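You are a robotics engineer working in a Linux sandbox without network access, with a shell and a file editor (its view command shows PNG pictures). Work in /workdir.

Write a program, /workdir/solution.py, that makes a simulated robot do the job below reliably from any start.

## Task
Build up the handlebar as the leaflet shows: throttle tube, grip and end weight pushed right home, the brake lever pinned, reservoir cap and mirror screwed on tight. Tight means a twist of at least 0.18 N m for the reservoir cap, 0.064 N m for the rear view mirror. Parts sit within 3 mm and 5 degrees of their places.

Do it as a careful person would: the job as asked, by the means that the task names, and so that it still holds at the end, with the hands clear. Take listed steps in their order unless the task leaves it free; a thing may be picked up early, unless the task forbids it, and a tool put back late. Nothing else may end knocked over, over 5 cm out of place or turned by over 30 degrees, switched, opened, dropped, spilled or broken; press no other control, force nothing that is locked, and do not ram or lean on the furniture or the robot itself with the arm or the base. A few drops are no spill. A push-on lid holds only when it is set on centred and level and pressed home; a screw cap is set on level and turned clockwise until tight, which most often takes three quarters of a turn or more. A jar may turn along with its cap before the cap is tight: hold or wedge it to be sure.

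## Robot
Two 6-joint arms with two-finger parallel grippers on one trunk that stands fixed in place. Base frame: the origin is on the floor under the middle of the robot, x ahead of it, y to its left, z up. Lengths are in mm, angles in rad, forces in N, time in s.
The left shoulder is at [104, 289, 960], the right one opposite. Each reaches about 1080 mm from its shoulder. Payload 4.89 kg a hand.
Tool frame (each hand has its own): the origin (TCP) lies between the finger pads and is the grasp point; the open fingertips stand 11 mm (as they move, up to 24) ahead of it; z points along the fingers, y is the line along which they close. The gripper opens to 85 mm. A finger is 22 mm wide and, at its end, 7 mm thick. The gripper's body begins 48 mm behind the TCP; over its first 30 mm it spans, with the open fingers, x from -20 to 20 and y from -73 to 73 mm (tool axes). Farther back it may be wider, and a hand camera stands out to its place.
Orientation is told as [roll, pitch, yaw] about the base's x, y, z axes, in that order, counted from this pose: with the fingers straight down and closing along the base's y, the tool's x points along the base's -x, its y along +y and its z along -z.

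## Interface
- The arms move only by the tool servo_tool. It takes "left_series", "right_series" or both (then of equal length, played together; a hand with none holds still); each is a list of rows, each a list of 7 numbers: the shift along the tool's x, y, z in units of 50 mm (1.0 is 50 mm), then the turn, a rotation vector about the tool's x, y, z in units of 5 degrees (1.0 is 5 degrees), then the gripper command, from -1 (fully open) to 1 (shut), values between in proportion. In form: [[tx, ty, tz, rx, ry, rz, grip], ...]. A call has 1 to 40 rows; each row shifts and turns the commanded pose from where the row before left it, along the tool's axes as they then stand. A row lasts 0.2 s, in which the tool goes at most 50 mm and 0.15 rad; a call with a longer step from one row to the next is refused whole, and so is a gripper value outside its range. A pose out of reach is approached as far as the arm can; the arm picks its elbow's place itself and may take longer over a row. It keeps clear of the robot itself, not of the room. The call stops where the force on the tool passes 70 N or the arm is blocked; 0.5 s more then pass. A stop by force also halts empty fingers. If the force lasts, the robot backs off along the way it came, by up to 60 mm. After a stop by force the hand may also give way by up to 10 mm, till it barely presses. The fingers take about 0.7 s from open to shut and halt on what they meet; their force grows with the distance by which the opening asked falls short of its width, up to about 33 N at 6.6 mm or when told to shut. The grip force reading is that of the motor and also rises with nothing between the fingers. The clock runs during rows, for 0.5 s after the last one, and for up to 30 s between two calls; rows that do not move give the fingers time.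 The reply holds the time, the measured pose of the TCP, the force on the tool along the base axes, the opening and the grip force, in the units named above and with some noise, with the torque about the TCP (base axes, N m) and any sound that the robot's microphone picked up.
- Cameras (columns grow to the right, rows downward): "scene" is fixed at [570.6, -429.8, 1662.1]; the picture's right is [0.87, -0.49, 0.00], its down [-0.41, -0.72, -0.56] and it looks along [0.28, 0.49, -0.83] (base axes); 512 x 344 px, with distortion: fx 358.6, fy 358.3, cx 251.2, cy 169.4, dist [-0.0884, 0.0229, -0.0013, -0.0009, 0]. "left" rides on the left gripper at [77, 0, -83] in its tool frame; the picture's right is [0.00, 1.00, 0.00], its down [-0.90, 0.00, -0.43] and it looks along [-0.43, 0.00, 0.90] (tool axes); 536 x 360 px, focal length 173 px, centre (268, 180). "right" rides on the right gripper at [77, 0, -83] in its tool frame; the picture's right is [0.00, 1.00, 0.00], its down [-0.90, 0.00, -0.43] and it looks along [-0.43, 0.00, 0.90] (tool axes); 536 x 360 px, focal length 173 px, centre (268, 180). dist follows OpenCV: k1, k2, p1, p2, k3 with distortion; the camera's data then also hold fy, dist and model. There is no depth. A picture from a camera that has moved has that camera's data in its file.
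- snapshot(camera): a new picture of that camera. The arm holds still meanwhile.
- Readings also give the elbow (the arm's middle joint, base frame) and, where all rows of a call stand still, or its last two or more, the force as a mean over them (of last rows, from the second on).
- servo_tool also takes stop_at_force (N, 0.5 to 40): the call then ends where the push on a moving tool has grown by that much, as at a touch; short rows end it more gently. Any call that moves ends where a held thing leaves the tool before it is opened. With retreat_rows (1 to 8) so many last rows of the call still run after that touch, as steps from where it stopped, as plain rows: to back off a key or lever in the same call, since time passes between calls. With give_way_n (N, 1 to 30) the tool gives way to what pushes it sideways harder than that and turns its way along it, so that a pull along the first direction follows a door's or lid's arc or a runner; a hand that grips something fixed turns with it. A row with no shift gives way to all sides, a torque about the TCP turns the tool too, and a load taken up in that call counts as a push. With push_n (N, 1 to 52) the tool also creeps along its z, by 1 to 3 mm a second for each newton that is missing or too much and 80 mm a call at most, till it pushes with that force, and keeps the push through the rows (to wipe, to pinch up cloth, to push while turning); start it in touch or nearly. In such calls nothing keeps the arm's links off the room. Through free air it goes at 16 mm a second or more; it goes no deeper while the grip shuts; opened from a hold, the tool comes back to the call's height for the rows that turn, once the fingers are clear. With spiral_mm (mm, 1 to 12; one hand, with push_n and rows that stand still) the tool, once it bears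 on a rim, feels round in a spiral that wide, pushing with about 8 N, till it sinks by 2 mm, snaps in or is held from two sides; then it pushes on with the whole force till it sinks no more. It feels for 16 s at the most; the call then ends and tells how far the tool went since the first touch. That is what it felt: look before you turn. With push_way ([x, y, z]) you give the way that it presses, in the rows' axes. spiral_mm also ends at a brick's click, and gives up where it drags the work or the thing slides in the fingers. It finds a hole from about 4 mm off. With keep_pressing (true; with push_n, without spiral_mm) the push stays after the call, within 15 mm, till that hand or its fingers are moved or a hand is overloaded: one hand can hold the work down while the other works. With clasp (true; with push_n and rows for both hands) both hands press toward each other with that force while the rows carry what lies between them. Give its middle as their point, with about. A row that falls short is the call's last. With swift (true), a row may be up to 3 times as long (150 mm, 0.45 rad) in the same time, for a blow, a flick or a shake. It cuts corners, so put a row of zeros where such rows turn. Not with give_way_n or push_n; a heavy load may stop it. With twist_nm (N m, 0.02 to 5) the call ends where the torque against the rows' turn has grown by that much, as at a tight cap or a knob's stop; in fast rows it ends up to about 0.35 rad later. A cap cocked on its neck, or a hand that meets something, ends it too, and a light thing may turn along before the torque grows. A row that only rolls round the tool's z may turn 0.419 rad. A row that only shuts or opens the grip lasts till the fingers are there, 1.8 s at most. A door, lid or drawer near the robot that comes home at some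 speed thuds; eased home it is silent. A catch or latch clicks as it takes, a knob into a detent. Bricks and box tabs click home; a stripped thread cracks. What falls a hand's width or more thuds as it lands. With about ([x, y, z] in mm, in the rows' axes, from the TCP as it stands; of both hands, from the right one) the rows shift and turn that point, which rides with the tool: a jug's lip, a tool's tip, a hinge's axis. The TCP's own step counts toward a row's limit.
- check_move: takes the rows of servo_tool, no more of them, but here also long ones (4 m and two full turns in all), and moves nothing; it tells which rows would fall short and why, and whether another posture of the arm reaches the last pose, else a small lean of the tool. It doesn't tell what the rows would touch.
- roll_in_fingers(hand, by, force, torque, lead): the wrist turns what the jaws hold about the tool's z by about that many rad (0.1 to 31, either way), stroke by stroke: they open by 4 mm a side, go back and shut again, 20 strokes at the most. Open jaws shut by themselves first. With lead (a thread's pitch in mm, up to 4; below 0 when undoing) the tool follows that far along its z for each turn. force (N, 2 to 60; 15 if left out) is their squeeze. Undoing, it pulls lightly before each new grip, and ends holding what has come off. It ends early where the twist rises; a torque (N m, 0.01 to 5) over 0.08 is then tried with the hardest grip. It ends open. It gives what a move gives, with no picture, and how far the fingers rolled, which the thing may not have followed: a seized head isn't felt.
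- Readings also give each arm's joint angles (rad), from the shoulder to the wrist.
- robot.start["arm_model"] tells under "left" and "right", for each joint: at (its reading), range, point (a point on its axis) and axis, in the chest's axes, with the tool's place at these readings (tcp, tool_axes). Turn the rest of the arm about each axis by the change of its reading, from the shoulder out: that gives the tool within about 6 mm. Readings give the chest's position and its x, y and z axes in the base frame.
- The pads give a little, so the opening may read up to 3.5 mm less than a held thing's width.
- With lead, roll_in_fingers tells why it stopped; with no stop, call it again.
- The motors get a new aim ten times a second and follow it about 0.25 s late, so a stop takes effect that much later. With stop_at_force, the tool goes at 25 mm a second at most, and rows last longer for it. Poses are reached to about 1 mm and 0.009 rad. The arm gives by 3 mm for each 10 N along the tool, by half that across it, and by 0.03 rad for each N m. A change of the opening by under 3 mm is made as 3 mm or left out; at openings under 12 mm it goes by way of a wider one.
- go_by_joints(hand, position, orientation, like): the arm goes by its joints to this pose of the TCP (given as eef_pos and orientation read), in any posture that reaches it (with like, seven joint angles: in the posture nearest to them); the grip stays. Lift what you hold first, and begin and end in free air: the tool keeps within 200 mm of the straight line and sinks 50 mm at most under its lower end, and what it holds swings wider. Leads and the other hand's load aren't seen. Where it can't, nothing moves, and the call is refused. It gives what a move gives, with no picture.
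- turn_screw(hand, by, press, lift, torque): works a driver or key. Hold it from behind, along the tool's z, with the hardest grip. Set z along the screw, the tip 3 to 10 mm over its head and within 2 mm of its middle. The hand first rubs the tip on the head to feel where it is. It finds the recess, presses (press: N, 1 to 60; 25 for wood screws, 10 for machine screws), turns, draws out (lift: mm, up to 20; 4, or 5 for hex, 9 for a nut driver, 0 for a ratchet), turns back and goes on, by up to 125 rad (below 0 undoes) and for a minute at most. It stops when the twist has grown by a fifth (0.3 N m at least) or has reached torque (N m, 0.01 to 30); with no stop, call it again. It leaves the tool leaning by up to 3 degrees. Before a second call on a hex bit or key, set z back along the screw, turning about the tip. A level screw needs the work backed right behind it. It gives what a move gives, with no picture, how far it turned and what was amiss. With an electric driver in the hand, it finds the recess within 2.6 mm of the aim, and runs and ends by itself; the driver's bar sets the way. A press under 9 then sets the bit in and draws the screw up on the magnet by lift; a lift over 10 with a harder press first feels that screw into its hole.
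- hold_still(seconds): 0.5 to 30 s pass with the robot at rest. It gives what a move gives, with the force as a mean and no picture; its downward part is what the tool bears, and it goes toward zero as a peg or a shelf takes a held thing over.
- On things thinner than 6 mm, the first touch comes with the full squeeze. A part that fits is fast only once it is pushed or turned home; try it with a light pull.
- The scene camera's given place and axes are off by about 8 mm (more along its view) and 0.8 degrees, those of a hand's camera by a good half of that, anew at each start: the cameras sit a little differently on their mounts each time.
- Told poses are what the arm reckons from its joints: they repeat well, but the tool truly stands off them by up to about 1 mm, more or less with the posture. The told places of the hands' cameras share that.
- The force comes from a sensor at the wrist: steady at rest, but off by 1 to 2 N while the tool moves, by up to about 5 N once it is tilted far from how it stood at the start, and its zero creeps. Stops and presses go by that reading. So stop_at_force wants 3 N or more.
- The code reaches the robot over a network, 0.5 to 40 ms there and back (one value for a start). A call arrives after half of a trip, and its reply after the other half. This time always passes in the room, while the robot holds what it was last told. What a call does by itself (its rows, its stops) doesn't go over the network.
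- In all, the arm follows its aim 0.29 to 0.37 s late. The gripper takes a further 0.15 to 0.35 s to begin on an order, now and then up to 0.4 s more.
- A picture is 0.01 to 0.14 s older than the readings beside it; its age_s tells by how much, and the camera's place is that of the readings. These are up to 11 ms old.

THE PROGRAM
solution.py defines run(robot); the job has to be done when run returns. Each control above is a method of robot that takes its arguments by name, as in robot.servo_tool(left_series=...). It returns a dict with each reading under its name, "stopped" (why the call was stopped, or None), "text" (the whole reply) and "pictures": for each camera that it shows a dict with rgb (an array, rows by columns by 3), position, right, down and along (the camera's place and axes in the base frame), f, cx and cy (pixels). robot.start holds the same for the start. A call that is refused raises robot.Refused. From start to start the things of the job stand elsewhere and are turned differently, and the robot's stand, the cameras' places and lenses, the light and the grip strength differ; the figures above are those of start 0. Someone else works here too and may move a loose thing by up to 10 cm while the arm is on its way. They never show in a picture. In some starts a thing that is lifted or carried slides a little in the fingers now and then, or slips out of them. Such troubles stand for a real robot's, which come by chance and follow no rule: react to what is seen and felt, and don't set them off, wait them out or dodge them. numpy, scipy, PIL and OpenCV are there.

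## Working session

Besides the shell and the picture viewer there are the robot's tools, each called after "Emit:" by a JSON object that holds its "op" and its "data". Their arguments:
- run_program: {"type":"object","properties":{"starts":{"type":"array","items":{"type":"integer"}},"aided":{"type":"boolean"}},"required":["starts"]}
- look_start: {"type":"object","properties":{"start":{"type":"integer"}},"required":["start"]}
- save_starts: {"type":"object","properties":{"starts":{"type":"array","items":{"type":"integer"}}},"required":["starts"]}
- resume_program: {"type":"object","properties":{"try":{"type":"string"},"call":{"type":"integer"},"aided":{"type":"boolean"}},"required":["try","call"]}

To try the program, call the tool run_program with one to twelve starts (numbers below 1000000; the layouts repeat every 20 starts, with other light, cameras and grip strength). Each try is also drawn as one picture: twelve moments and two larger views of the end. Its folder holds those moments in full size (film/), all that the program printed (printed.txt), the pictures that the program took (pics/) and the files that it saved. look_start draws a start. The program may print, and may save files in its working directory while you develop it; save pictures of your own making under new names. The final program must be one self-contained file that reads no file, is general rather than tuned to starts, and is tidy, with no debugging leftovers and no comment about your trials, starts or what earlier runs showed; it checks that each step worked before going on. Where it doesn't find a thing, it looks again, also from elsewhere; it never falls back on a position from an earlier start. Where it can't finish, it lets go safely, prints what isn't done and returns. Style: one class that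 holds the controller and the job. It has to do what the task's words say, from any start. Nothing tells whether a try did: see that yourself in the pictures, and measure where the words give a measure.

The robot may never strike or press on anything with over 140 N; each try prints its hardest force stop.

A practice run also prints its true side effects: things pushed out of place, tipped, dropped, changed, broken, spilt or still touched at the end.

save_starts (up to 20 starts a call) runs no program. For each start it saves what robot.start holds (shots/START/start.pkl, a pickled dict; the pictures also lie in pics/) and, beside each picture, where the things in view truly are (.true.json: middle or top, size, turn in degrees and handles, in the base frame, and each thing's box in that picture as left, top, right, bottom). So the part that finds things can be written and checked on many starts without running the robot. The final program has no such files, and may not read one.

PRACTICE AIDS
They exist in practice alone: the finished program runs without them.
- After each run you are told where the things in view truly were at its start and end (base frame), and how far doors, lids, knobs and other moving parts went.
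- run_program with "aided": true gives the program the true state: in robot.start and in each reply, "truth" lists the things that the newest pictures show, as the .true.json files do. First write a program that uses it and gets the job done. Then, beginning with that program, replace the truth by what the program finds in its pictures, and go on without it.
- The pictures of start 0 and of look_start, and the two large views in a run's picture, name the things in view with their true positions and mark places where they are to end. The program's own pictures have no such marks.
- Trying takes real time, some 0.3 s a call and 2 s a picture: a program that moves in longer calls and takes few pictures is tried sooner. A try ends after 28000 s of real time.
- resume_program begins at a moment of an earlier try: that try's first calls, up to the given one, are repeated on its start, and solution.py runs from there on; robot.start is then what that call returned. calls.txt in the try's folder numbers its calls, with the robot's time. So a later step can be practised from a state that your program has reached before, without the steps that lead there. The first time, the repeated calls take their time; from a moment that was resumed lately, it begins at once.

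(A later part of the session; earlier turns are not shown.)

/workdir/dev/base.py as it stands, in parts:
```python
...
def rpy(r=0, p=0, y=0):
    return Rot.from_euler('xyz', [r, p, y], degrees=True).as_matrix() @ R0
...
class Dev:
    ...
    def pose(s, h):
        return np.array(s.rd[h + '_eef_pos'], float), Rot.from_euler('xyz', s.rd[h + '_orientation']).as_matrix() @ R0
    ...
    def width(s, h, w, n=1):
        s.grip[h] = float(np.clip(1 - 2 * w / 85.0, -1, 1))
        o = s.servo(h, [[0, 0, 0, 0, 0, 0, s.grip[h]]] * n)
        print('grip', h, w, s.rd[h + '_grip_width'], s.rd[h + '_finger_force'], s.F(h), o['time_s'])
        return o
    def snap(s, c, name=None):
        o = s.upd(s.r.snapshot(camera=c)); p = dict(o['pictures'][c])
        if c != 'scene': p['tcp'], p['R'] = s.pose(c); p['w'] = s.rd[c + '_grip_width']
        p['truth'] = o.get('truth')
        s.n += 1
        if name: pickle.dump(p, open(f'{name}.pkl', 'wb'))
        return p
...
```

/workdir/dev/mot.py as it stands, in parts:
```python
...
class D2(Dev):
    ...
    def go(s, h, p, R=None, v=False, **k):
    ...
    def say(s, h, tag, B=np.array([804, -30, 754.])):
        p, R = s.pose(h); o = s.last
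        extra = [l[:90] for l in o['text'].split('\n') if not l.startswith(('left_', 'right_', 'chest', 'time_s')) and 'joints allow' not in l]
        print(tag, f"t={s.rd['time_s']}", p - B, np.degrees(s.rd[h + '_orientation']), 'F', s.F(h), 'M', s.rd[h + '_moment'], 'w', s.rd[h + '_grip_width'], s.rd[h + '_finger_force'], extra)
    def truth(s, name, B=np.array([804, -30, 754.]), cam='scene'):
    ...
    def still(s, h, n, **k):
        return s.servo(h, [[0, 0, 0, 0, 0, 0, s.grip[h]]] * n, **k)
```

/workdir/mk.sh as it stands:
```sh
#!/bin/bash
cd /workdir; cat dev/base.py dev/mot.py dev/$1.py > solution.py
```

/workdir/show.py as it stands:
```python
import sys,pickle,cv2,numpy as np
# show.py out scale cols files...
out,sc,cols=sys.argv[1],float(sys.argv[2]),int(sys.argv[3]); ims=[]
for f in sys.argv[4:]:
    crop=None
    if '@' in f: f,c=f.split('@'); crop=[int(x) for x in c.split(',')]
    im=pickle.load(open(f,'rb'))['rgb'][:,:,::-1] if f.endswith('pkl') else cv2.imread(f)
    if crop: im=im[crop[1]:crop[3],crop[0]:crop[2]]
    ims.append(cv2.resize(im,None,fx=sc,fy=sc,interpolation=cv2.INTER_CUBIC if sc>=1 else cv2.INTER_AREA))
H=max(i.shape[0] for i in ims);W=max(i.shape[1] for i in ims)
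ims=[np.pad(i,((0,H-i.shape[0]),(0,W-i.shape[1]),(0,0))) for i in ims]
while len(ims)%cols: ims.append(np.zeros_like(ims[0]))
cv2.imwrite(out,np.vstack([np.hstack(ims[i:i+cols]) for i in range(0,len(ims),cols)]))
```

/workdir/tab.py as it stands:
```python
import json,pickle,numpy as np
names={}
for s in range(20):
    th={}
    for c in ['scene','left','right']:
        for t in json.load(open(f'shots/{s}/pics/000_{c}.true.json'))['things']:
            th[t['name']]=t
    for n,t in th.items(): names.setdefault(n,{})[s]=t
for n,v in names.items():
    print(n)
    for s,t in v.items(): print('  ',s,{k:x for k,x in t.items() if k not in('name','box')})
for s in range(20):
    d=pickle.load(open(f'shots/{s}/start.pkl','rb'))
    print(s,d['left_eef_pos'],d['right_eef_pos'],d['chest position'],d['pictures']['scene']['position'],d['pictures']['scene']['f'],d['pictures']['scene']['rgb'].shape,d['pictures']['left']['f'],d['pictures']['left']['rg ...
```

```bash
cd /workdir; cut -c1-170 runs/012_start9/printed.txt | head -32; python3 show.py v/a.png 1.8 2 runs/012_start9/{g0,g1,g2,g3}.pkl
```

```text
grip right 45 44.9 0.0 [-0.7  0.4  0. ] 35.6
at t=38.7 [-99.3 233.6  36.2] [ 55.12   0.23 -90.07] F [-0.6  1.3  2.5] M [-0.02, -0.03, -0.09] w 44.9 0.1 ['stopped in row 1 (right hand): the force on the tool changed 
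grip right 32.5 32.9 0.5 [-0.7  0.3  0.3] 40.4
   TRUE rubber grip [-95. 230.  32.] 1.0 90 [10. 54.]
lifted t=42.4 [-95.4 232.2  62.5] [ 55.12   0.23 -90.07] F [-0.8  0.5 -1.1] M [-0.07, -0.13, -0.14] w 32.9 0.5 []
   TRUE rubber grip [-90. 229.  59.] 177.0 90 [36. 82.]
rolled t=44.4 [-94.5 233.3  91.8] [ 71.73  -0.11 -89.78] F [-1.1  0.9 -0.6] M [-0.08, -0.05, -0.22] w 32.9 0.6 []
   TRUE rubber grip [-88. 230.  90.] 0.0 90 [ 63. 117.]
carried t=50.9 [ -96.  -198.9   92.7] [ 71.79  -0.11 -90.18] F [-1.   1.2 -0.5] M [-0.08, -0.03, -0.25] w 32.9 0.6 []
   TRUE rubber grip [ -89. -202.   91.] -1.0 90 [ 64. 118.]
pre t=54.1 [  -1.7 -189.7   81. ] [ 72.31  -0.11 -90.24] F [-1.   1.2 -1. ] M [-0.1, -0.08, -0.24] w 32.9 0.3 []
   TRUE rubber grip [   6. -193.   79.] -1.0 90 [ 52. 106.]
slide t=56.0 [  -7.  -180.1   82.1] [ 72.31   0.4  -89.73] F [-1.2  0.8 -0.6] M [-0.07, -0.08, -0.2] w 32.9 0.1 []
   TRUE rubber grip [   0. -183.   80.] 2.0 90 [ 53. 107.]
slide t=57.4 [  -7.8 -175.8   82.6] [ 71.68  -0.11 -90.18] F [-0.9  0.9 -0.5] M [-0.07, -0.04, -0.21] w 32.9 0.5 []
   TRUE rubber grip [  -1. -179.   81.] -1.0 90 [ 54. 107.]
slide t=58.5 [  -7.5 -173.1   82.5] [ 71.68  -0.11 -89.84] F [-1.   1.1 -0.9] M [-0.08, -0.09, -0.23] w 32.9 0.8 []
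   TRUE rubber grip [  -1. -176.   80.] 0.0 90 [ 54. 107.]
slide t=59.7 [  -7.8 -169.8   82.1] [ 72.19  -0.11 -89.78] F [-1.  0. -1.] M [-0.07, -0.09, -0.17] w 33.1 0.6 []
   TRUE rubber grip [   0. -173.   80.] -1.0 90 [ 53. 107.]
slide t=60.8 [  -7.5 -167.7   81.9] [ 72.19  -0.11 -90.3 ] F [-1.1  0.7 -0.6] M [-0.07, -0.05, -0.17] w 32.9 0.6 []
   TRUE rubber grip [   0. -171.   80.] -2.0 90 [ 53. 106.]
slide t=62.0 [  -8.4 -163.3   82.6] [ 72.19   0.4  -90.3 ] F [-0.8  0.8 -1. ] M [-0.08, -0.07, -0.22] w 33.1 1.1 []
   TRUE rubber grip [   0. -168.   80.] 4.0 91 [ 53. 107.]
slide t=63.1 [  -7.  -159.8   82.9] [ 71.79  -0.17 -89.78] F [-1.4  0.8 -0.8] M [-0.06, -0.07, -0.2] w 33.1 1.2 []
   TRUE rubber grip [   2. -164.   80.] 4.0 90 [ 54. 106.]
grip left 50 50.4 0.0 [0.1 0.1 0.2] 69.5
grip left 0 34.0 39.0 [-2.   0.2  0.2] 74.5
hold t=74.5 [  0.  156.4  96.9] [ -0.34   0.11 -90.07] F [-2.   0.2  0.2] M [-0.01, -0.49, 0.01] w 34.0 39.0 []
grip right 0 34.0 38.1 [-1.   0.9 -0.5] 76.0
   TRUE rubber grip [   4. -164.   79.] 12.0 91 [ 54. 104.]
push t=77.1 [  -7.8 -150.5   82. ] [ 71.68  -0.17 -89.9 ] F [-0.8  0.7 -0.5] M [-0.11, -0.12, -0.26] w 34.5 39.1 []
```

View /workdir/v/a.png

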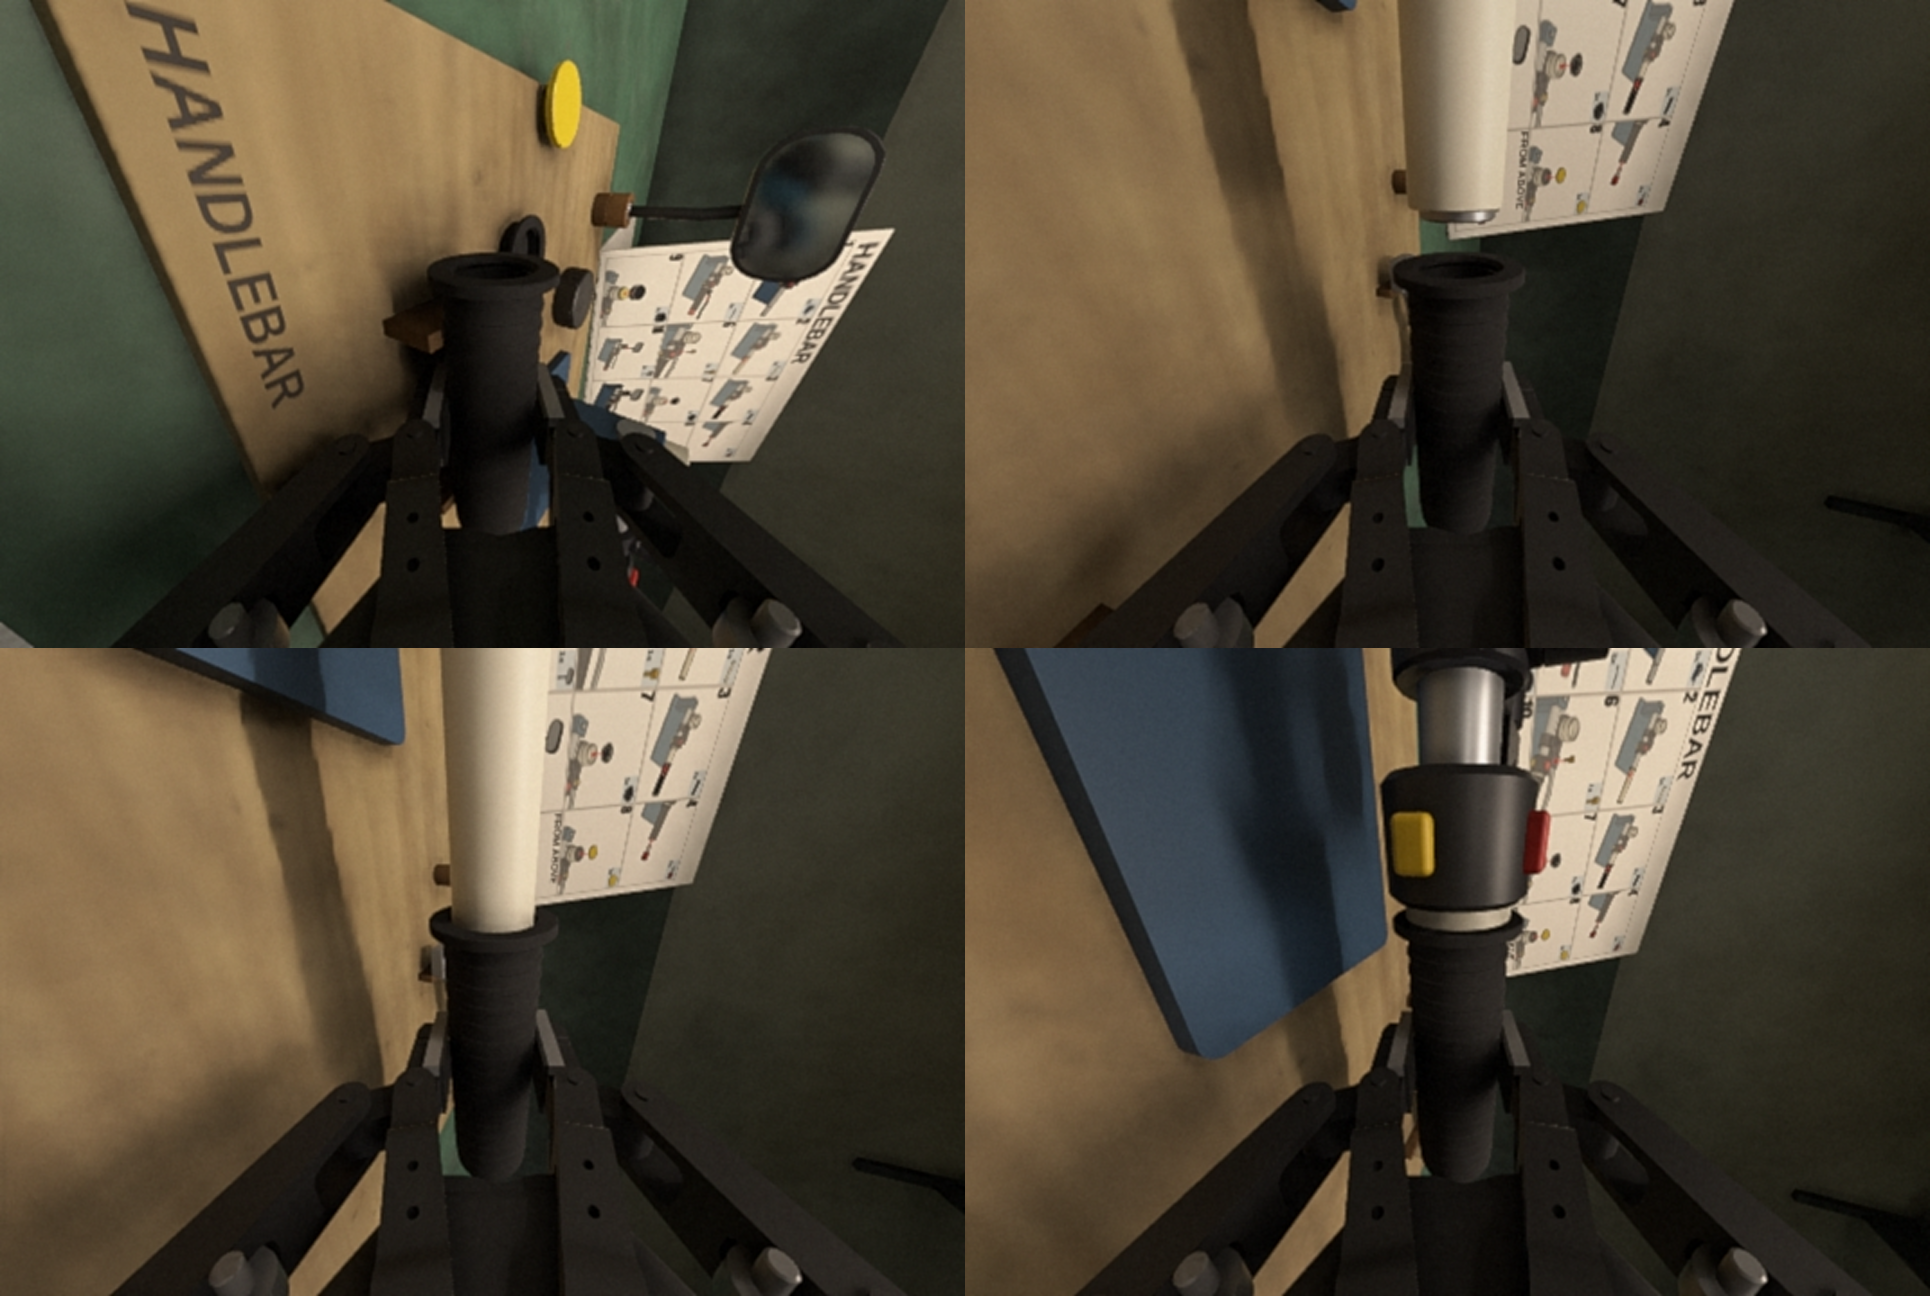

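```bash
cd /workdir; tail -8 runs/012_start9/calls.txt; cat > dev/e10.py <<'EOF'
def run(robot):
    d = D2(robot); B = np.array([804, -30, 754.]); h = 'right'; R = rpy(0, 0, -90); L = 'left'
    p, Q = d.pose(h)
    d.go(h, p + [0, -6, 0], None, step=2, stop_at_force=14); d.say(h, 'pull'); d.truth('grip tube')
    d.go(h, p + [0, 6, 0], None, step=2, stop_at_force=35); d.say(h, 'push'); d.truth('grip tube')
    p, Q = d.pose(h)
    d.go(h, p + [0, -6, 0], None, step=2, stop_at_force=14); d.say(h, 'pull'); d.truth('grip tube')
    d.width(h, 55); d.go(h, d.pose(h)[0] - 60 * Q[:, 2] + [0, 0, 20]); d.truth('grip tube handlebar'); d.say(L, 'hold')
    d.go(h, B + [-115, -112, 120], R); d.go(h, B + [-115, -112, 50], R); d.go(h, B + [-115, -112, 34], R); d.width(h, 0); d.say(h, 'gripped')
    d.go(h, B + [-115, -112, 110], R); c = d.truth('weight'); off = d.pose(h)[0] - B - c; print(off)
    d.go(h, B + [-115, -180, 110], R); g = d.truth('grip'); ax = np.array([g[0], 0, 80.3])
    d.go(h, B + ax + [0, -160, 0] + off, R); d.say(h, 'pre'); d.snap(h, 'w1')
    for y in [-150, -144, -138, -132, -126, -122, -119, -116, -113, -110]:
        d.go(h, B + ax + [0, y, 0] + off, R, step=3, stop_at_force=30); d.say(h, 'slide'); d.truth('weight')
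        if d.last['stopped']: break
    p, Q = d.pose(h); d.snap(h, 'w2')
    d.go(h, p + [0, -6, 0], None, step=2, stop_at_force=14); d.say(h, 'pull'); d.truth('weight')
    d.go(h, p + [0, 6, 0], None, step=2, stop_at_force=35); d.say(h, 'push'); d.truth('weight')
    d.width(h, 55); d.go(h, d.pose(h)[0] + [0, 0, 80]); d.truth('weight handlebar')
EOF
./mk.sh e10
```

```text
75 85.3 s snapshot
76 86.2 s servo_tool
77 86.2 s snapshot
78 87.1 s servo_tool
79 87.2 s snapshot
80 88.1 s servo_tool
81 88.1 s snapshot
82 88.1 s snapshot
```

Emit:
{"op": "resume_program", "data": {"try": "012_start9", "call": 80, "aided": true}}

```text
start 9: the program ran to its end; ended at 123 s after 47 calls; force stops 0; side effects: bar stub is still touched; picture: runs/013_start9/film.png
truly, at the start (base frame, mm): throttle tube middle [709.0, -288.0, 782.0], turned -39.0 degrees; rubber grip middle [709.0, 200.0, 786.0], turned -119.0 degrees; bar end weight middle [689.0, -126.0, 776.0], turned -93.0 degrees; brake lever middle [911.0, -265.0, 770.0], turned -90.0 degrees; pivot pin middle [974.0, -115.0, 756.0], turned -118.0 degrees; rubber diaphragm middle [777.0, 249.0, 760.0], turned -164.0 degrees; diaphragm plate middle [813.0, 320.0, 759.0], turned 178.0 degrees; reservoir cap middle [869.0, 195.0, 763.0], turned -90.0 degrees; rear view mirror middle [929.0, 265.0, 835.0], turned -90.0 degrees
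truly, at the end (base frame, mm): throttle tube middle [805.0, -82.0, 833.0], turned 180.0 degrees; rubber grip middle [805.0, -85.0, 833.0], turned 155.0 degrees; bar end weight middle [805.0, -144.0, 833.0], turned 90.0 degrees; brake lever middle [911.0, -265.0, 770.0], turned -90.0 degrees; pivot pin middle [974.0, -115.0, 756.0], turned -118.0 degrees; rubber diaphragm middle [777.0, 249.0, 760.0], turned -164.0 degrees; diaphragm plate middle [813.0, 320.0, 759.0], turned 178.0 degrees; rear view mirror middle [929.0, 265.0, 835.0], turned -90.0 degrees; handlebar middle [820.0, -4.0, 812.0], turned -90.0 degrees; handlebar board middle [804.0, -30.0, 761.0], turned -90.0 degrees; handlebar leaflet middle [1142.0, 18.0, 873.0], turned -79.0 degrees
1] [  0.    0.  -89.9] F [-0.2  0.  -0.9] M [-0.02, -0.04, 0.01] w 29.7 38.3 []
slide t=106.6 [   1.9 -167.1   91.6] [  0.11  -0.06 -90.47] F [ 0.3  0.  -1. ] M [-0.01, 0.04, 0.01] w 29.7 39.0 []
   TRUE bar end weight [   2. -150.   80.] 166.0 90 [65. 95.]
slide t=107.9 [   1.7 -160.4   92.3] [  0.    -0.06 -89.9 ] F [-1.  -0.1 -1.6] M [-0.02, 0.03, 0.06] w 29.7 38.8 []
   TRUE bar end weight [   2. -144.   80.] 176.0 90 [65. 96.]
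slide t=109.1 [   1.9 -155.2   92. ] [  0.11  -0.06 -89.9 ] F [-1.1 -0.3 -1.1] M [-0.01, -0.08, 0.04] w 29.7 38.7 []
   TRUE bar end weight [   2. -138.   80.] 168.0 90 [65. 95.]
slide t=110.4 [   1.7 -148.8   92.3] [  0.    -0.06 -89.9 ] F [-0.9 -0.6 -1.9] M [0.0, -0.04, 0.05] w 29.7 39.0 []
   TRUE bar end weight [   2. -132.   81.] -178.0 90 [65. 96.]
slide t=111.8 [   1.9 -142.5   91.9] [  0.11  -0.06 -89.9 ] F [ 0.2 -0.1 -0.9] M [0.02, 0.03, 0.02] w 29.7 38.8 []
   TRUE bar end weight [   2. -126.   80.] 168.0 90 [65. 95.]
slide t=112.9 [   1.9 -139.    92. ] [  0.11  -0.06 -90.01] F [ 0.1  0.  -0.8] M [-0.02, 0.01, 0.01] w 29.7 38.4 []
   TRUE bar end weight [   2. -122.   80.] 167.0 90 [65. 95.]
slide t=114.1 [   1.5 -135.2   92.1] [ -0.52  -0.11 -90.41] F [-0.1  0.1 -1.3] M [-0.02, -0.02, 0.01] w 29.7 39.0 []
   TRUE bar end weight [   1. -118.   80.] 176.0 90 [65. 95.]
slide t=115.0 [   1.2 -133.2   92.4] [  0.    -0.11 -89.9 ] F [ 0.1 -0.3 -2.1] M [0.0, -0.01, 0.0] w 29.7 39.1 []
   TRUE bar end weight [   1. -116.   81.] -179.0 90 [66. 96.]
slide t=116.2 [   1.5 -130.8   91.9] [  0.     0.23 -89.9 ] F [-0.8 -5.   0. ] M [0.01, -0.01, 0.05] w 29.7 38.6 []
   TRUE bar end weight [   1. -114.   80.] 142.0 90 [65. 96.]
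slide t=117.3 [   1.6 -130.7   92. ] [ -0.11  -0.11 -89.78] F [ -2.9 -12.5  -0.9] M [-0.08, -0.06, 0.15] w 29.7 39.2 []
   TRUE bar end weight [   1. -114.   80.] -178.0 90 [65. 95.]
pull t=118.7 [   1.6 -130.8   92.1] [  0.     0.17 -89.9 ] F [-0.1 -1.1 -2.9] M [-0.03, -0.01, 0.02] w 29.7 38.6 []
   TRUE bar end weight [   1. -114.   80.] 135.0 90 [65. 96.]
push t=120.2 [   1.7 -130.6   92.2] [ -0.06  -0.11 -89.84] F [ -3.  -12.8  -1.4] M [-0.09, 0.0, 0.15] w 29.7 39.2 []
   TRUE bar end weight [   1. -114.   81.] -176.0 90 [65. 96.]
grip right 55 55.7 0.0 [-0.3 -0.2  0. ] 122.2
   TRUE bar end weight [   1. -114.   79.] 90.0 93 [63. 96.]
   TRUE handlebar [16. 26. 58.] -90.0 0 [  0. 116.]
   TRUE handlebar board [0. 0. 7.] -90.0 0 [-14.  29.]
   TRUE handlebar leaflet [338.  48. 119.] -79.0 0 [-14. 251.]
```

```bash
cd /workdir; cut -c1-200 runs/013_start9/printed.txt | head -32
```

```text
pull t=89.4 [ -7.3 -51.   82.6] [ 72.02   0.   -90.01] F [-11.1  -1.5   4.9] M [-0.15, -0.13, -0.42] w 34.5 39.0 []
   TRUE throttle tube [  2. -52.  80.] -177.0 90 [63. 97.]
   TRUE rubber grip [  2. -55.  80.] 0.0 90 [ 56. 104.]
push t=90.9 [ -7.2 -50.9  82.6] [ 72.02   0.   -90.01] F [-13.9 -17.5   5.7] M [-0.13, -0.05, -0.12] w 34.5 38.7 []
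   TRUE throttle tube [  2. -52.  80.] -166.0 90 [63. 97.]
   TRUE rubber grip [  2. -55.  80.] 0.0 90 [ 56. 104.]
pull t=92.3 [ -7.1 -50.9  82.6] [ 71.91   0.   -90.01] F [-9.6 -1.4  4.7] M [-0.14, -0.06, -0.27] w 34.5 38.9 []
   TRUE throttle tube [  2. -52.  80.] -166.0 90 [63. 97.]
   TRUE rubber grip [  2. -55.  80.] 0.0 90 [ 56. 104.]
grip right 55 55.2 0.1 [-1.1  0.9  0.1] 94.2
   TRUE throttle tube [  1. -52.  79.] -180.0 90 [62. 97.]
   TRUE rubber grip [  1. -55.  79.] 156.0 90 [ 57. 101.]
   TRUE handlebar [16. 26. 58.] -90.0 0 [  0. 116.]
   TRUE handlebar board [0. 0. 7.] -90.0 0 [-14.  29.]
   TRUE handlebar leaflet [338.  48. 119.] -79.0 0 [-14. 251.]
hold t=95.4 [  0.3 156.7  96.9] [ -0.17   0.06 -89.9 ] F [1.  1.3 0.3] M [0.01, 0.37, 0.04] w 34.0 39.5 []
grip right 0 29.7 38.4 [-0.4  0.3  0.3] 101.4
gripped t=101.4 [-114.8 -112.6   34. ] [  0.   -0.4 -89.9] F [-0.4  0.3  0.3] M [-0.06, -0.04, 0.01] w 29.7 38.4 []
   TRUE bar end weight [-115.  -95.   98.] 151.0 90 [ 83. 113.]
[  0.6 -16.7  11.8]
   TRUE rubber grip [  1. -56.  79.] 76.0 90 [ 57. 101.]
pre t=105.0 [   1.3 -177.3   92.1] [  0.    0.  -89.9] F [-0.2  0.  -0.9] M [-0.02, -0.04, 0.01] w 29.7 38.3 []
slide t=106.6 [   1.9 -167.1   91.6] [  0.11  -0.06 -90.47] F [ 0.3  0.  -1. ] M [-0.01, 0.04, 0.01] w 29.7 39.0 []
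   TRUE bar end weight [   2. -150.   80.] 166.0 90 [65. 95.]
slide t=107.9 [   1.7 -160.4   92.3] [  0.    -0.06 -89.9 ] F [-1.  -0.1 -1.6] M [-0.02, 0.03, 0.06] w 29.7 38.8 []
   TRUE bar end weight [   2. -144.   80.] 176.0 90 [65. 96.]
slide t=109.1 [   1.9 -155.2   92. ] [  0.11  -0.06 -89.9 ] F [-1.1 -0.3 -1.1] M [-0.01, -0.08, 0.04] w 29.7 38.7 []
   TRUE bar end weight [   2. -138.   80.] 168.0 90 [65. 95.]
slide t=110.4 [   1.7 -148.8   92.3] [  0.    -0.06 -89.9 ] F [-0.9 -0.6 -1.9] M [0.0, -0.04, 0.05] w 29.7 39.0 []
   TRUE bar end weight [   2. -132.   81.] -178.0 90 [65. 96.]
slide t=111.8 [   1.9 -142.5   91.9] [  0.11  -0.06 -89.9 ] F [ 0.2 -0.1 -0.9] M [0.02, 0.03, 0.02] w 29.7 38.8 []
   TRUE bar end weight [   2. -126.   80.] 168.0 90 [65. 95.]
```

```bash
cd /workdir; tail -8 runs/013_start9/calls.txt; grep -l handlebar shots/*/pics/*.true.json | head -3; cat > dev/e11.py <<'EOF'
def run(robot):
    d = D2(robot); B = np.array([804, -30, 754.]); h = 'right'; R = rpy(0, 0, -90); L = 'left'
    d.go(h, B + [1, -131, 92], R); d.width(h, 0); d.say(h, 'gripped'); d.truth('weight')
    p, Q = d.pose(h)
    d.go(h, p + [0, -4, 0], None, step=2, stop_at_force=10); d.say(h, 'pull'); d.truth('weight grip tube')
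    for f in (10, 20, 30, 40):
        d.still(h, 8, push_n=f, push_way=[1, 0, 0]); d.say(h, f'push {f}'); print(d.last['text'][-400:]); d.truth('weight grip tube'); d.say(L, 'hold')
    d.still(h, 2); d.say(h, 'rest')
    p, Q = d.pose(h)
    d.go(h, p + [0, -2, 0], None, step=2); d.say(h, 'pull'); d.truth('weight')
    d.go(h, p + [0, -5, 0], None, step=2, stop_at_force=10); d.say(h, 'pull'); d.truth('weight')
    d.still(h, 8, push_n=30, push_way=[1, 0, 0]); d.say(h, f'push {f}')
    d.width(h, 55); d.go(h, d.pose(h)[0] + [0, 0, 80]); d.truth('weight handlebar grip tube')
    d.go(h, B + [1, -60, 88], R); d.width(h, 0); d.say(h, 'gripped grip'); p, Q = d.pose(h)
    d.go(h, p + [0, -3, 0], None, step=2, stop_at_force=10); d.say(h, 'pull'); d.truth('weight grip tube')
    d.still(h, 8, push_n=35, push_way=[1, 0, 0]); d.say(h, f'push'); d.truth('weight grip tube')
    d.width(h, 55); d.go(h, d.pose(h)[0] + [0, 0, 80]); d.truth('weight handlebar grip tube')
EOF
./mk.sh e11
```

```text
120 117.4 s snapshot
121 118.7 s servo_tool
122 118.7 s snapshot
123 120.2 s servo_tool
124 120.2 s snapshot
125 122.2 s servo_tool
126 123.3 s servo_tool
127 123.3 s snapshot
shots/1/pics/000_left.true.json
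shots/1/pics/000_right.true.json
shots/1/pics/000_scene.true.json
```

Emit:
{"op": "resume_program", "data": {"try": "013_start9", "call": 126, "aided": true}}

```text
start 9: the program ran to its end; ended at 155 s after 31 calls; force stops 0; side effects: bar stub is still touched; picture: runs/014_start9/film.png
truly, at the start (base frame, mm): throttle tube middle [709.0, -288.0, 782.0], turned -39.0 degrees; rubber grip middle [709.0, 200.0, 786.0], turned -119.0 degrees; bar end weight middle [689.0, -126.0, 776.0], turned -93.0 degrees; brake lever middle [911.0, -265.0, 770.0], turned -90.0 degrees; pivot pin middle [974.0, -115.0, 756.0], turned -118.0 degrees; rubber diaphragm middle [777.0, 249.0, 760.0], turned -164.0 degrees; diaphragm plate middle [813.0, 320.0, 759.0], turned 178.0 degrees; reservoir cap middle [869.0, 195.0, 763.0], turned -90.0 degrees; rear view mirror middle [929.0, 265.0, 835.0], turned -90.0 degrees
truly, at the end (base frame, mm): throttle tube middle [803.0, -78.0, 833.0], turned 180.0 degrees; rubber grip middle [803.0, -81.0, 833.0], turned 180.0 degrees; bar end weight middle [803.0, -140.0, 833.0], turned 90.0 degrees; brake lever middle [911.0, -265.0, 770.0], turned -90.0 degrees; pivot pin middle [974.0, -115.0, 756.0], turned -118.0 degrees; rubber diaphragm middle [777.0, 249.0, 760.0], turned -164.0 degrees; reservoir cap middle [869.0, 195.0, 763.0], turned -90.0 degrees; rear view mirror middle [929.0, 265.0, 835.0], turned -90.0 degrees; handlebar middle [819.0, 1.0, 812.0], turned -90.0 degrees; handlebar board middle [804.0, -30.0, 761.0], turned -90.0 degrees; handlebar leaflet middle [1142.0, 18.0, 873.0], turned -79.0 degrees
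es: [[1.0, 0.0, 0.0002], [0.0, 1.0, 0.0007], [-0.0002, -0.0007, 1.0]]
   TRUE throttle tube [  2. -50.  79.] 180.0 90 [62. 97.]
   TRUE rubber grip [  2. -53.  79.] 175.0 90 [ 56. 101.]
   TRUE bar end weight [   2. -112.   79.] 179.0 90 [64. 95.]
hold t=136.5 [  0.7 158.5  96.9] [ -0.23   0.57 -89.9 ] F [0.1 9.  0.5] M [0.15, -0.53, 0.04] w 34.0 38.4 []
rest t=137.6 [   2.2 -123.4   92.9] [ -0.17  -1.2  -90.07] F [ -3.8 -38.1   1.6] M [-0.43, 0.01, 0.3] w 29.9 38.7 []
pull t=138.5 [   2.1 -123.3   93. ] [  0.11  -1.2  -90.07] F [ -3.8 -33.8   2. ] M [-0.45, 0.02, 0.21] w 29.9 38.4 []
   TRUE bar end weight [   2. -111.   79.] 178.0 90 [64. 94.]
pull t=139.9 [   2.1 -123.3   92.9] [  0.29  -0.92 -90.18] F [ -1.  -21.6   3.1] M [-0.36, 0.05, 0.12] w 29.9 38.4 []
   TRUE bar end weight [   2. -111.   79.] 129.0 90 [64. 95.]
push 40 t=142.2 [   2.4 -122.7   92.9] [  0.23  -1.15 -90.13] F [ -3.1 -29.3   3.7] M [-0.44, 0.06, 0.19] w 29.9 39.1 []
grip right 55 54.5 0.1 [  7.5 -20.4  -3.4] 143.7
   TRUE throttle tube [ -6. -47.  79.] 178.0 90 [ 56. 103.]
   TRUE rubber grip [ -6. -50.  79.] 178.0 90 [ 48. 110.]
   TRUE bar end weight [  -8. -109.   79.] 90.0 93 [63. 96.]
   TRUE handlebar [12. 31. 58.] -92.0 0 [  0. 116.]
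   TRUE handlebar board [0. 0. 7.] -90.0 0 [-14.  29.]
   TRUE handlebar leaflet [338.  48. 119.] -79.0 0 [-14. 251.]
grip right 0 34.7 38.6 [-9.3 -3.5  0.8] 148.2
gripped grip t=148.2 [ -2.2 -60.5  88.4] [ -0.4   -0.17 -90.18] F [-9.3 -3.5  0.8] M [-0.1, 0.13, -0.03] w 34.7 38.6 []
pull t=149.3 [ -2.1 -60.8  88.2] [ -0.29   0.   -90.18] F [-7.1  2.6  0.7] M [-0.11, 0.09, -0.04] w 34.7 39.0 []
   TRUE throttle tube [ -3. -48.  80.] 179.0 90 [ 57. 103.]
   TRUE rubber grip [ -2. -51.  80.] 179.0 90 [ 51. 109.]
   TRUE bar end weight [  -5. -110.   79.] 88.0 93 [63. 96.]
push t=151.7 [  0.7 -59.4  88. ] [ -0.4   -0.92 -90.41] F [ -7.9 -34.6   1.4] M [-0.26, 0.28, 0.04] w 34.5 39.0 []
   TRUE throttle tube [  0. -47.  80.] 180.0 90 [ 57. 103.]
   TRUE rubber grip [  0. -50.  80.] 180.0 90 [ 50. 109.]
   TRUE bar end weight [  -2. -109.   79.] 90.0 93 [63. 96.]
grip right 55 55.2 0.0 [ 0.1 -0.2 -0.3] 153.0
   TRUE throttle tube [ -1. -48.  79.] 180.0 90 [ 56. 102.]
   TRUE rubber grip [ -1. -51.  79.] 180.0 90 [ 49. 109.]
   TRUE bar end weight [  -1. -110.   79.] 90.0 93 [63. 96.]
   TRUE handlebar [15. 31. 58.] -90.0 0 [  0. 116.]
   TRUE handlebar board [0. 0. 7.] -90.0 0 [-14.  29.]
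   TRUE handlebar leaflet [338.  48. 119.] -79.0 0 [-14. 251.]
```

```bash
cd /workdir; cut -c1-330 runs/014_start9/printed.txt | grep -v -e '^right_' -e '^chest' | head -60; python3 tab.py | grep -A21 '^handlebar$'
```

```text
grip right 0 29.9 38.7 [-0.2  0.2  0. ] 125.9
gripped t=125.9 [   1.2 -130.3   92.8] [  0.     0.29 -90.18] F [-0.2  0.2  0. ] M [-0.08, -0.01, 0.04] w 29.9 38.7 []
   TRUE bar end weight [   1. -114.   79.] 100.0 92 [63. 96.]
pull t=127.1 [   1.1 -134.6   92.8] [  0.    0.4 -90.3] F [-0.4  0.2 -0.4] M [-0.02, -0.06, 0.01] w 29.9 38.9 []
   TRUE throttle tube [  1. -52.  79.] 180.0 90 [62. 97.]
   TRUE rubber grip [  1. -55.  79.] 159.0 90 [ 57. 101.]
   TRUE bar end weight [   1. -119.   79.] 100.0 92 [63. 96.]
push 10 t=129.4 [   1.5 -130.1   92.8] [ -0.11  -0.17 -90.18] F [ -2.6 -10.2   3.9] M [-0.21, 0.06, 0.09] w 29.9 38.3 []
ht_mean force: [-1.74, -8.18, 2.52]
right joints allow a turn about the tool's z of: [1.222, -4.712]
   TRUE throttle tube [  1. -52.  79.] 180.0 90 [62. 97.]
   TRUE rubber grip [  1. -55.  79.] 161.0 90 [ 57. 101.]
   TRUE bar end weight [   1. -114.   79.] 106.0 92 [63. 95.]
hold t=129.4 [  0.3 156.6  96.8] [ -0.17   0.06 -89.9 ] F [-0.3  1.6  0.1] M [0.03, 0.05, 0.07] w 34.0 38.5 []
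push 20 t=131.8 [   1.6 -129.7   92.9] [  0.    -0.69 -90.3 ] F [ -0.7 -18.2   3.7] M [-0.42, 0.03, 0.09] w 29.7 39.5 []
_mean force: [-2.41, -17.75, 3.97]
right joints allow a turn about the tool's z of: [1.222, -4.712]
   TRUE throttle tube [  1. -52.  79.] 180.0 90 [62. 97.]
   TRUE rubber grip [  1. -55.  79.] 163.0 90 [ 57. 101.]
   TRUE bar end weight [   1. -114.   79.] 111.0 91 [64. 95.]
hold t=131.8 [  0.3 156.7  96.8] [ -0.17   0.17 -89.9 ] F [-0.4  2.9  0.4] M [0.01, -0.55, 0.08] w 34.0 38.5 []
push 30 t=134.1 [   1.8 -128.7   93.2] [ -0.11  -1.2  -90.3 ] F [ -2.7 -28.4   4. ] M [-0.53, 0.04, 0.19] w 29.9 38.6 []
ht_mean force: [-2.82, -27.92, 4.28]
right joints allow a turn about the tool's z of: [1.222, -4.712]
   TRUE throttle tube [  1. -52.  79.] 180.0 90 [62. 97.]
   TRUE rubber grip [  1. -55.  79.] 165.0 90 [ 57. 101.]
   TRUE bar end weight [   2. -114.   79.] 161.0 90 [64. 95.]
hold t=134.1 [  0.4 156.9  96.8] [ -0.17   0.34 -89.9 ] F [-0.2  3.8  0.4] M [0.02, -0.55, 0.09] w 34.0 38.4 []
push 40 t=136.5 [   2.1 -123.7   92.9] [ -0.17  -1.2  -90.18] F [ -3.9 -38.3   2.1] M [-0.46, 0.16, 0.29] w 29.9 38.5 []
t_mean force: [-3.71, -34.93, 2.68]
right joints allow a turn about the tool's z of: [1.222, -4.712]
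   TRUE throttle tube [  2. -50.  79.] 180.0 90 [62. 97.]
   TRUE rubber grip [  2. -53.  79.] 175.0 90 [ 56. 101.]
   TRUE bar end weight [   2. -112.   79.] 179.0 90 [64. 95.]
hold t=136.5 [  0.7 158.5  96.9] [ -0.23   0.57 -89.9 ] F [0.1 9.  0.5] M [0.15, -0.53, 0.04] w 34.0 38.4 []
rest t=137.6 [   2.2 -123.4   92.9] [ -0.17  -1.2  -90.07] F [ -3.8 -38.1   1.6] M [-0.43, 0.01, 0.3] w 29.9 38.7 []
pull t=138.5 [   2.1 -123.3   93. ] [  0.11  -1.2  -90.07] F [ -3.8 -33.8   2. ] M [-0.45, 0.02, 0.21] w 29.9 38.4 []
   TRUE bar end weight [   2. -111.   79.] 178.0 90 [64. 94.]
pull t=139.9 [   2.1 -123.3   92.9] [  0.29  -0.92 -90.18] F [ -1.  -21.6   3.1] M [-0.36, 0.05, 0.12] w 29.9 38.4 []
   TRUE bar end weight [   2. -111.   79.] 129.0 90 [64. 95.]
push 40 t=142.2 [   2.4 -122.7   92.9] [  0.23  -1.15 -90.13] F [ -3.1 -29.3   3.7] M [-0.44, 0.06, 0.19] w 29.9 39.1 []
grip right 55 54.5 0.1 [  7.5 -20.4  -3.4] 143.7
   TRUE throttle tube [ -6. -47.  79.] 178.0 90 [ 56. 103.]
   TRUE rubber grip [ -6. -50.  79.] 178.0 90 [ 48. 110.]
   TRUE bar end weight [  -8. -109.   79.] 90.0 93 [63. 96.]
   TRUE handlebar [12. 31. 58.] -92.0 0 [  0. 116.]
   TRUE handlebar board [0. 0. 7.] -90.0 0 [-14.  29.]
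   TRUE handlebar leaflet [338.  48. 119.] -79.0 0 [-14. 251.]
grip right 0 34.7 38.6 [-9.3 -3.5  0.8] 148.2
gripped grip t=148.2 [ -2.2 -60.5  88.4] [ -0.4   -0.17 -90.18] F [-9.3 -3.5  0.8] M [-0.1, 0.13, -0.03] w 34.7 38.6 []
pull t=149.3 [ -2.1 -60.8  88.2] [ -0.29   0.   -90.18] F [-7.1  2.6  0.7] M [-0.11, 0.09, -0.04] w 34.7 39.0 []
   TRUE throttle tube [ -3. -48.  80.] 179.0 90 [ 57. 103.]
   TRUE rubber grip [ -2. -51.  80.] 179.0 90 [ 51. 109.]
   TRUE bar end weight [  -5. -110.   79.] 88.0 93 [63. 96.]
push t=151.7 [  0.7 -59.4  88. ] [ -0.4   -0.92 -90.41] F [ -7.9 -34.6   1.4] M [-0.26, 0.28, 0.04] w 34.5 39.0 []
   TRUE throttle tube [  0. -47.  80.] 180.0 90 [ 57. 103.]
   TRUE rubber grip [  0. -50.  80.] 180.0 90 [ 50. 109.]
   TRUE bar end weight [  -2. -109.   79.] 90.0 93 [63. 96.]
grip right 55 55.2 0.0 [ 0.1 -0.2 -0.3] 153.0
   TRUE throttle tube [ -1. -48.  79.] 180.0 90 [ 56. 102.]
handlebar
   1 {'centre': [819.0, -54.0, 812.0], 'size': [288.0, 126.0, 116.0], 'yaw': -90.0, 'tilt': 0, 'foot_top_z': [754.0, 870.0]}
   2 {'centre': [819.0, -104.0, 812.0], 'size': [288.0, 126.0, 116.0], 'yaw': -90.0, 'tilt': 0, 'foot_top_z': [754.0, 870.0]}
   3 {'centre': [819.0, -4.0, 812.0], 'size': [288.0, 126.0, 116.0], 'yaw': -90.0, 'tilt': 0, 'foot_top_z': [754.0, 870.0]}
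   4 {'centre': [819.0, -4.0, 812.0], 'size': [288.0, 126.0, 116.0], 'yaw': -90.0, 'tilt': 0, 'foot_top_z': [754.0, 870.0]}
   5 {'centre': [819.0, -4.0, 812.0], 'size': [288.0, 126.0, 116.0], 'yaw': -90.0, 'tilt': 0, 'foot_top_z': [754.0, 870.0]}
   8 {'centre': [819.0, -4.0, 812.0], 'size': [288.0, 126.0, 116.0], 'yaw': -90.0, 'tilt': 0, 'foot_top_z': [754.0, 870.0]}
   10 {'centre': [819.0, -4.0, 812.0], 'size': [288.0, 126.0, 116.0], 'yaw': -90.0, 'tilt': 0, 'foot_top_z': [754.0, 870.0]}
   11 {'centre': [819.0, -104.0, 812.0], 'size': [288.0, 126.0, 116.0], 'yaw': -90.0, 'tilt': 0, 'foot_top_z': [754.0, 870.0]}
   12 {'centre': [819.0, -4.0, 812.0], 'size': [288.0, 126.0, 116.0], 'yaw': -90.0, 'tilt': 0, 'foot_top_z': [754.0, 870.0]}
   14 {'centre': [819.0, -4.0, 812.0], 'size': [288.0, 126.0, 116.0], 'yaw': -90.0, 'tilt': 0, 'foot_top_z': [754.0, 870.0]}
   15 {'centre': [819.0, -4.0, 812.0], 'size': [288.0, 126.0, 116.0], 'yaw': -90.0, 'tilt': 0, 'foot_top_z': [754.0, 870.0]}
   17 {'centre': [819.0, 196.0, 812.0], 'size': [288.0, 126.0, 116.0], 'yaw': -90.0, 'tilt': 0, 'foot_top_z': [754.0, 870.0]}
   19 {'centre': [819.0, -104.0, 812.0], 'size': [288.0, 126.0, 116.0], 'yaw': -90.0, 'tilt': 0, 'foot_top_z': [754.0, 870.0]}
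handlebar board
   2 {'centre': [804.0, -130.0, 761.0], 'size': [720.0, 330.0, 43.0], 'yaw': -90.0, 'tilt': 0, 'foot_top_z': [740.0, 783.0]}
   4 {'centre': [804.0, -30.0, 761.0], 'size': [720.0, 330.0, 43.0], 'yaw': -90.0, 'tilt': 0, 'foot_top_z': [740.0, 783.0]}
   8 {'centre': [804.0, -30.0, 761.0], 'size': [720.0, 330.0, 43.0], 'yaw': -90.0, 'tilt': 0, 'foot_top_z': [740.0, 783.0]}
   11 {'centre': [804.0, -130.0, 761.0], 'size': [720.0, 330.0, 43.0], 'yaw': -90.0, 'tilt': 0, 'foot_top_z': [740.0, 783.0]}
   12 {'centre': [804.0, -30.0, 761.0], 'size': [720.0, 330.0, 43.0], 'yaw': -90.0, 'tilt': 0, 'foot_top_z': [740.0, 783.0]}
   19 {'centre': [804.0, -130.0, 761.0], 'size': [720.0, 330.0, 43.0], 'yaw': -90.0, 'tilt': 0, 'foot_top_z': [740.0, 783.0]}
0 [622.1, 467.5, 1072.1] [550.5, -105.7, 1101.8] [-0.0, 0.0, 960.1] [ 570.6 -429.8 1662.1] 358.6 (344, 512, 3) 172.8 (360, 536, 3)
```

View /workdir/runs/014_start9/film.png

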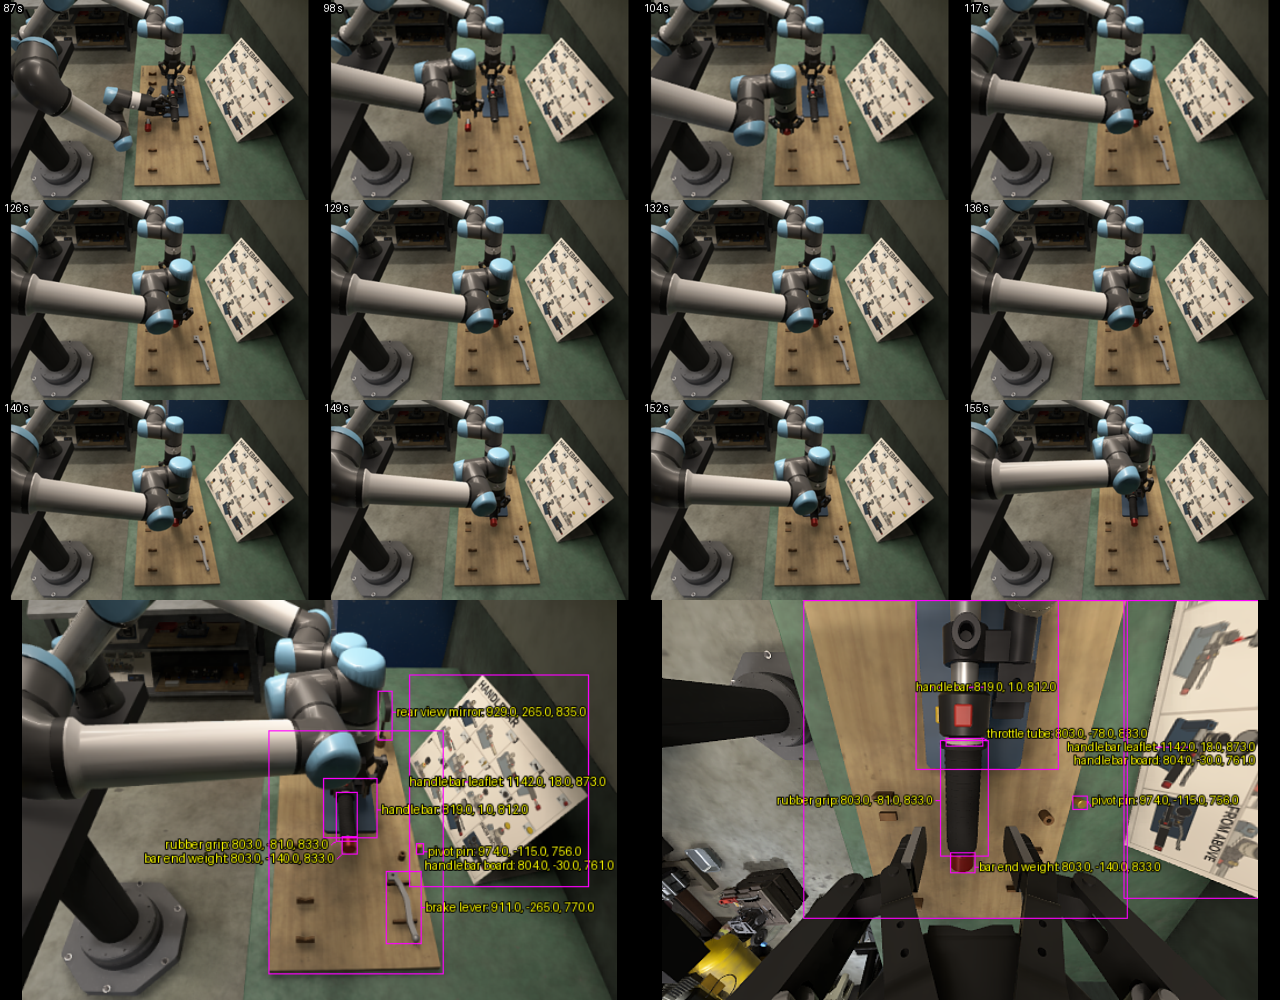

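```bash
cd /workdir; python3 - <<'EOF'
import pickle,cv2,numpy as np
ims=[]
for n in ['004_start9/leaf0','004_start9/leaf1','003_start9/leaf0','003_start9/leaf1']:
    im=pickle.load(open(f'runs/{n}.pkl','rb'))['rgb'][::-1,::-1,::-1]
    ims.append(im)
cv2.imwrite('v/a.png',cv2.resize(ims[0][40:270,40:360],None,fx=5,fy=5,interpolation=cv2.INTER_LANCZOS4))
EOF
```

```text
(no output)
```

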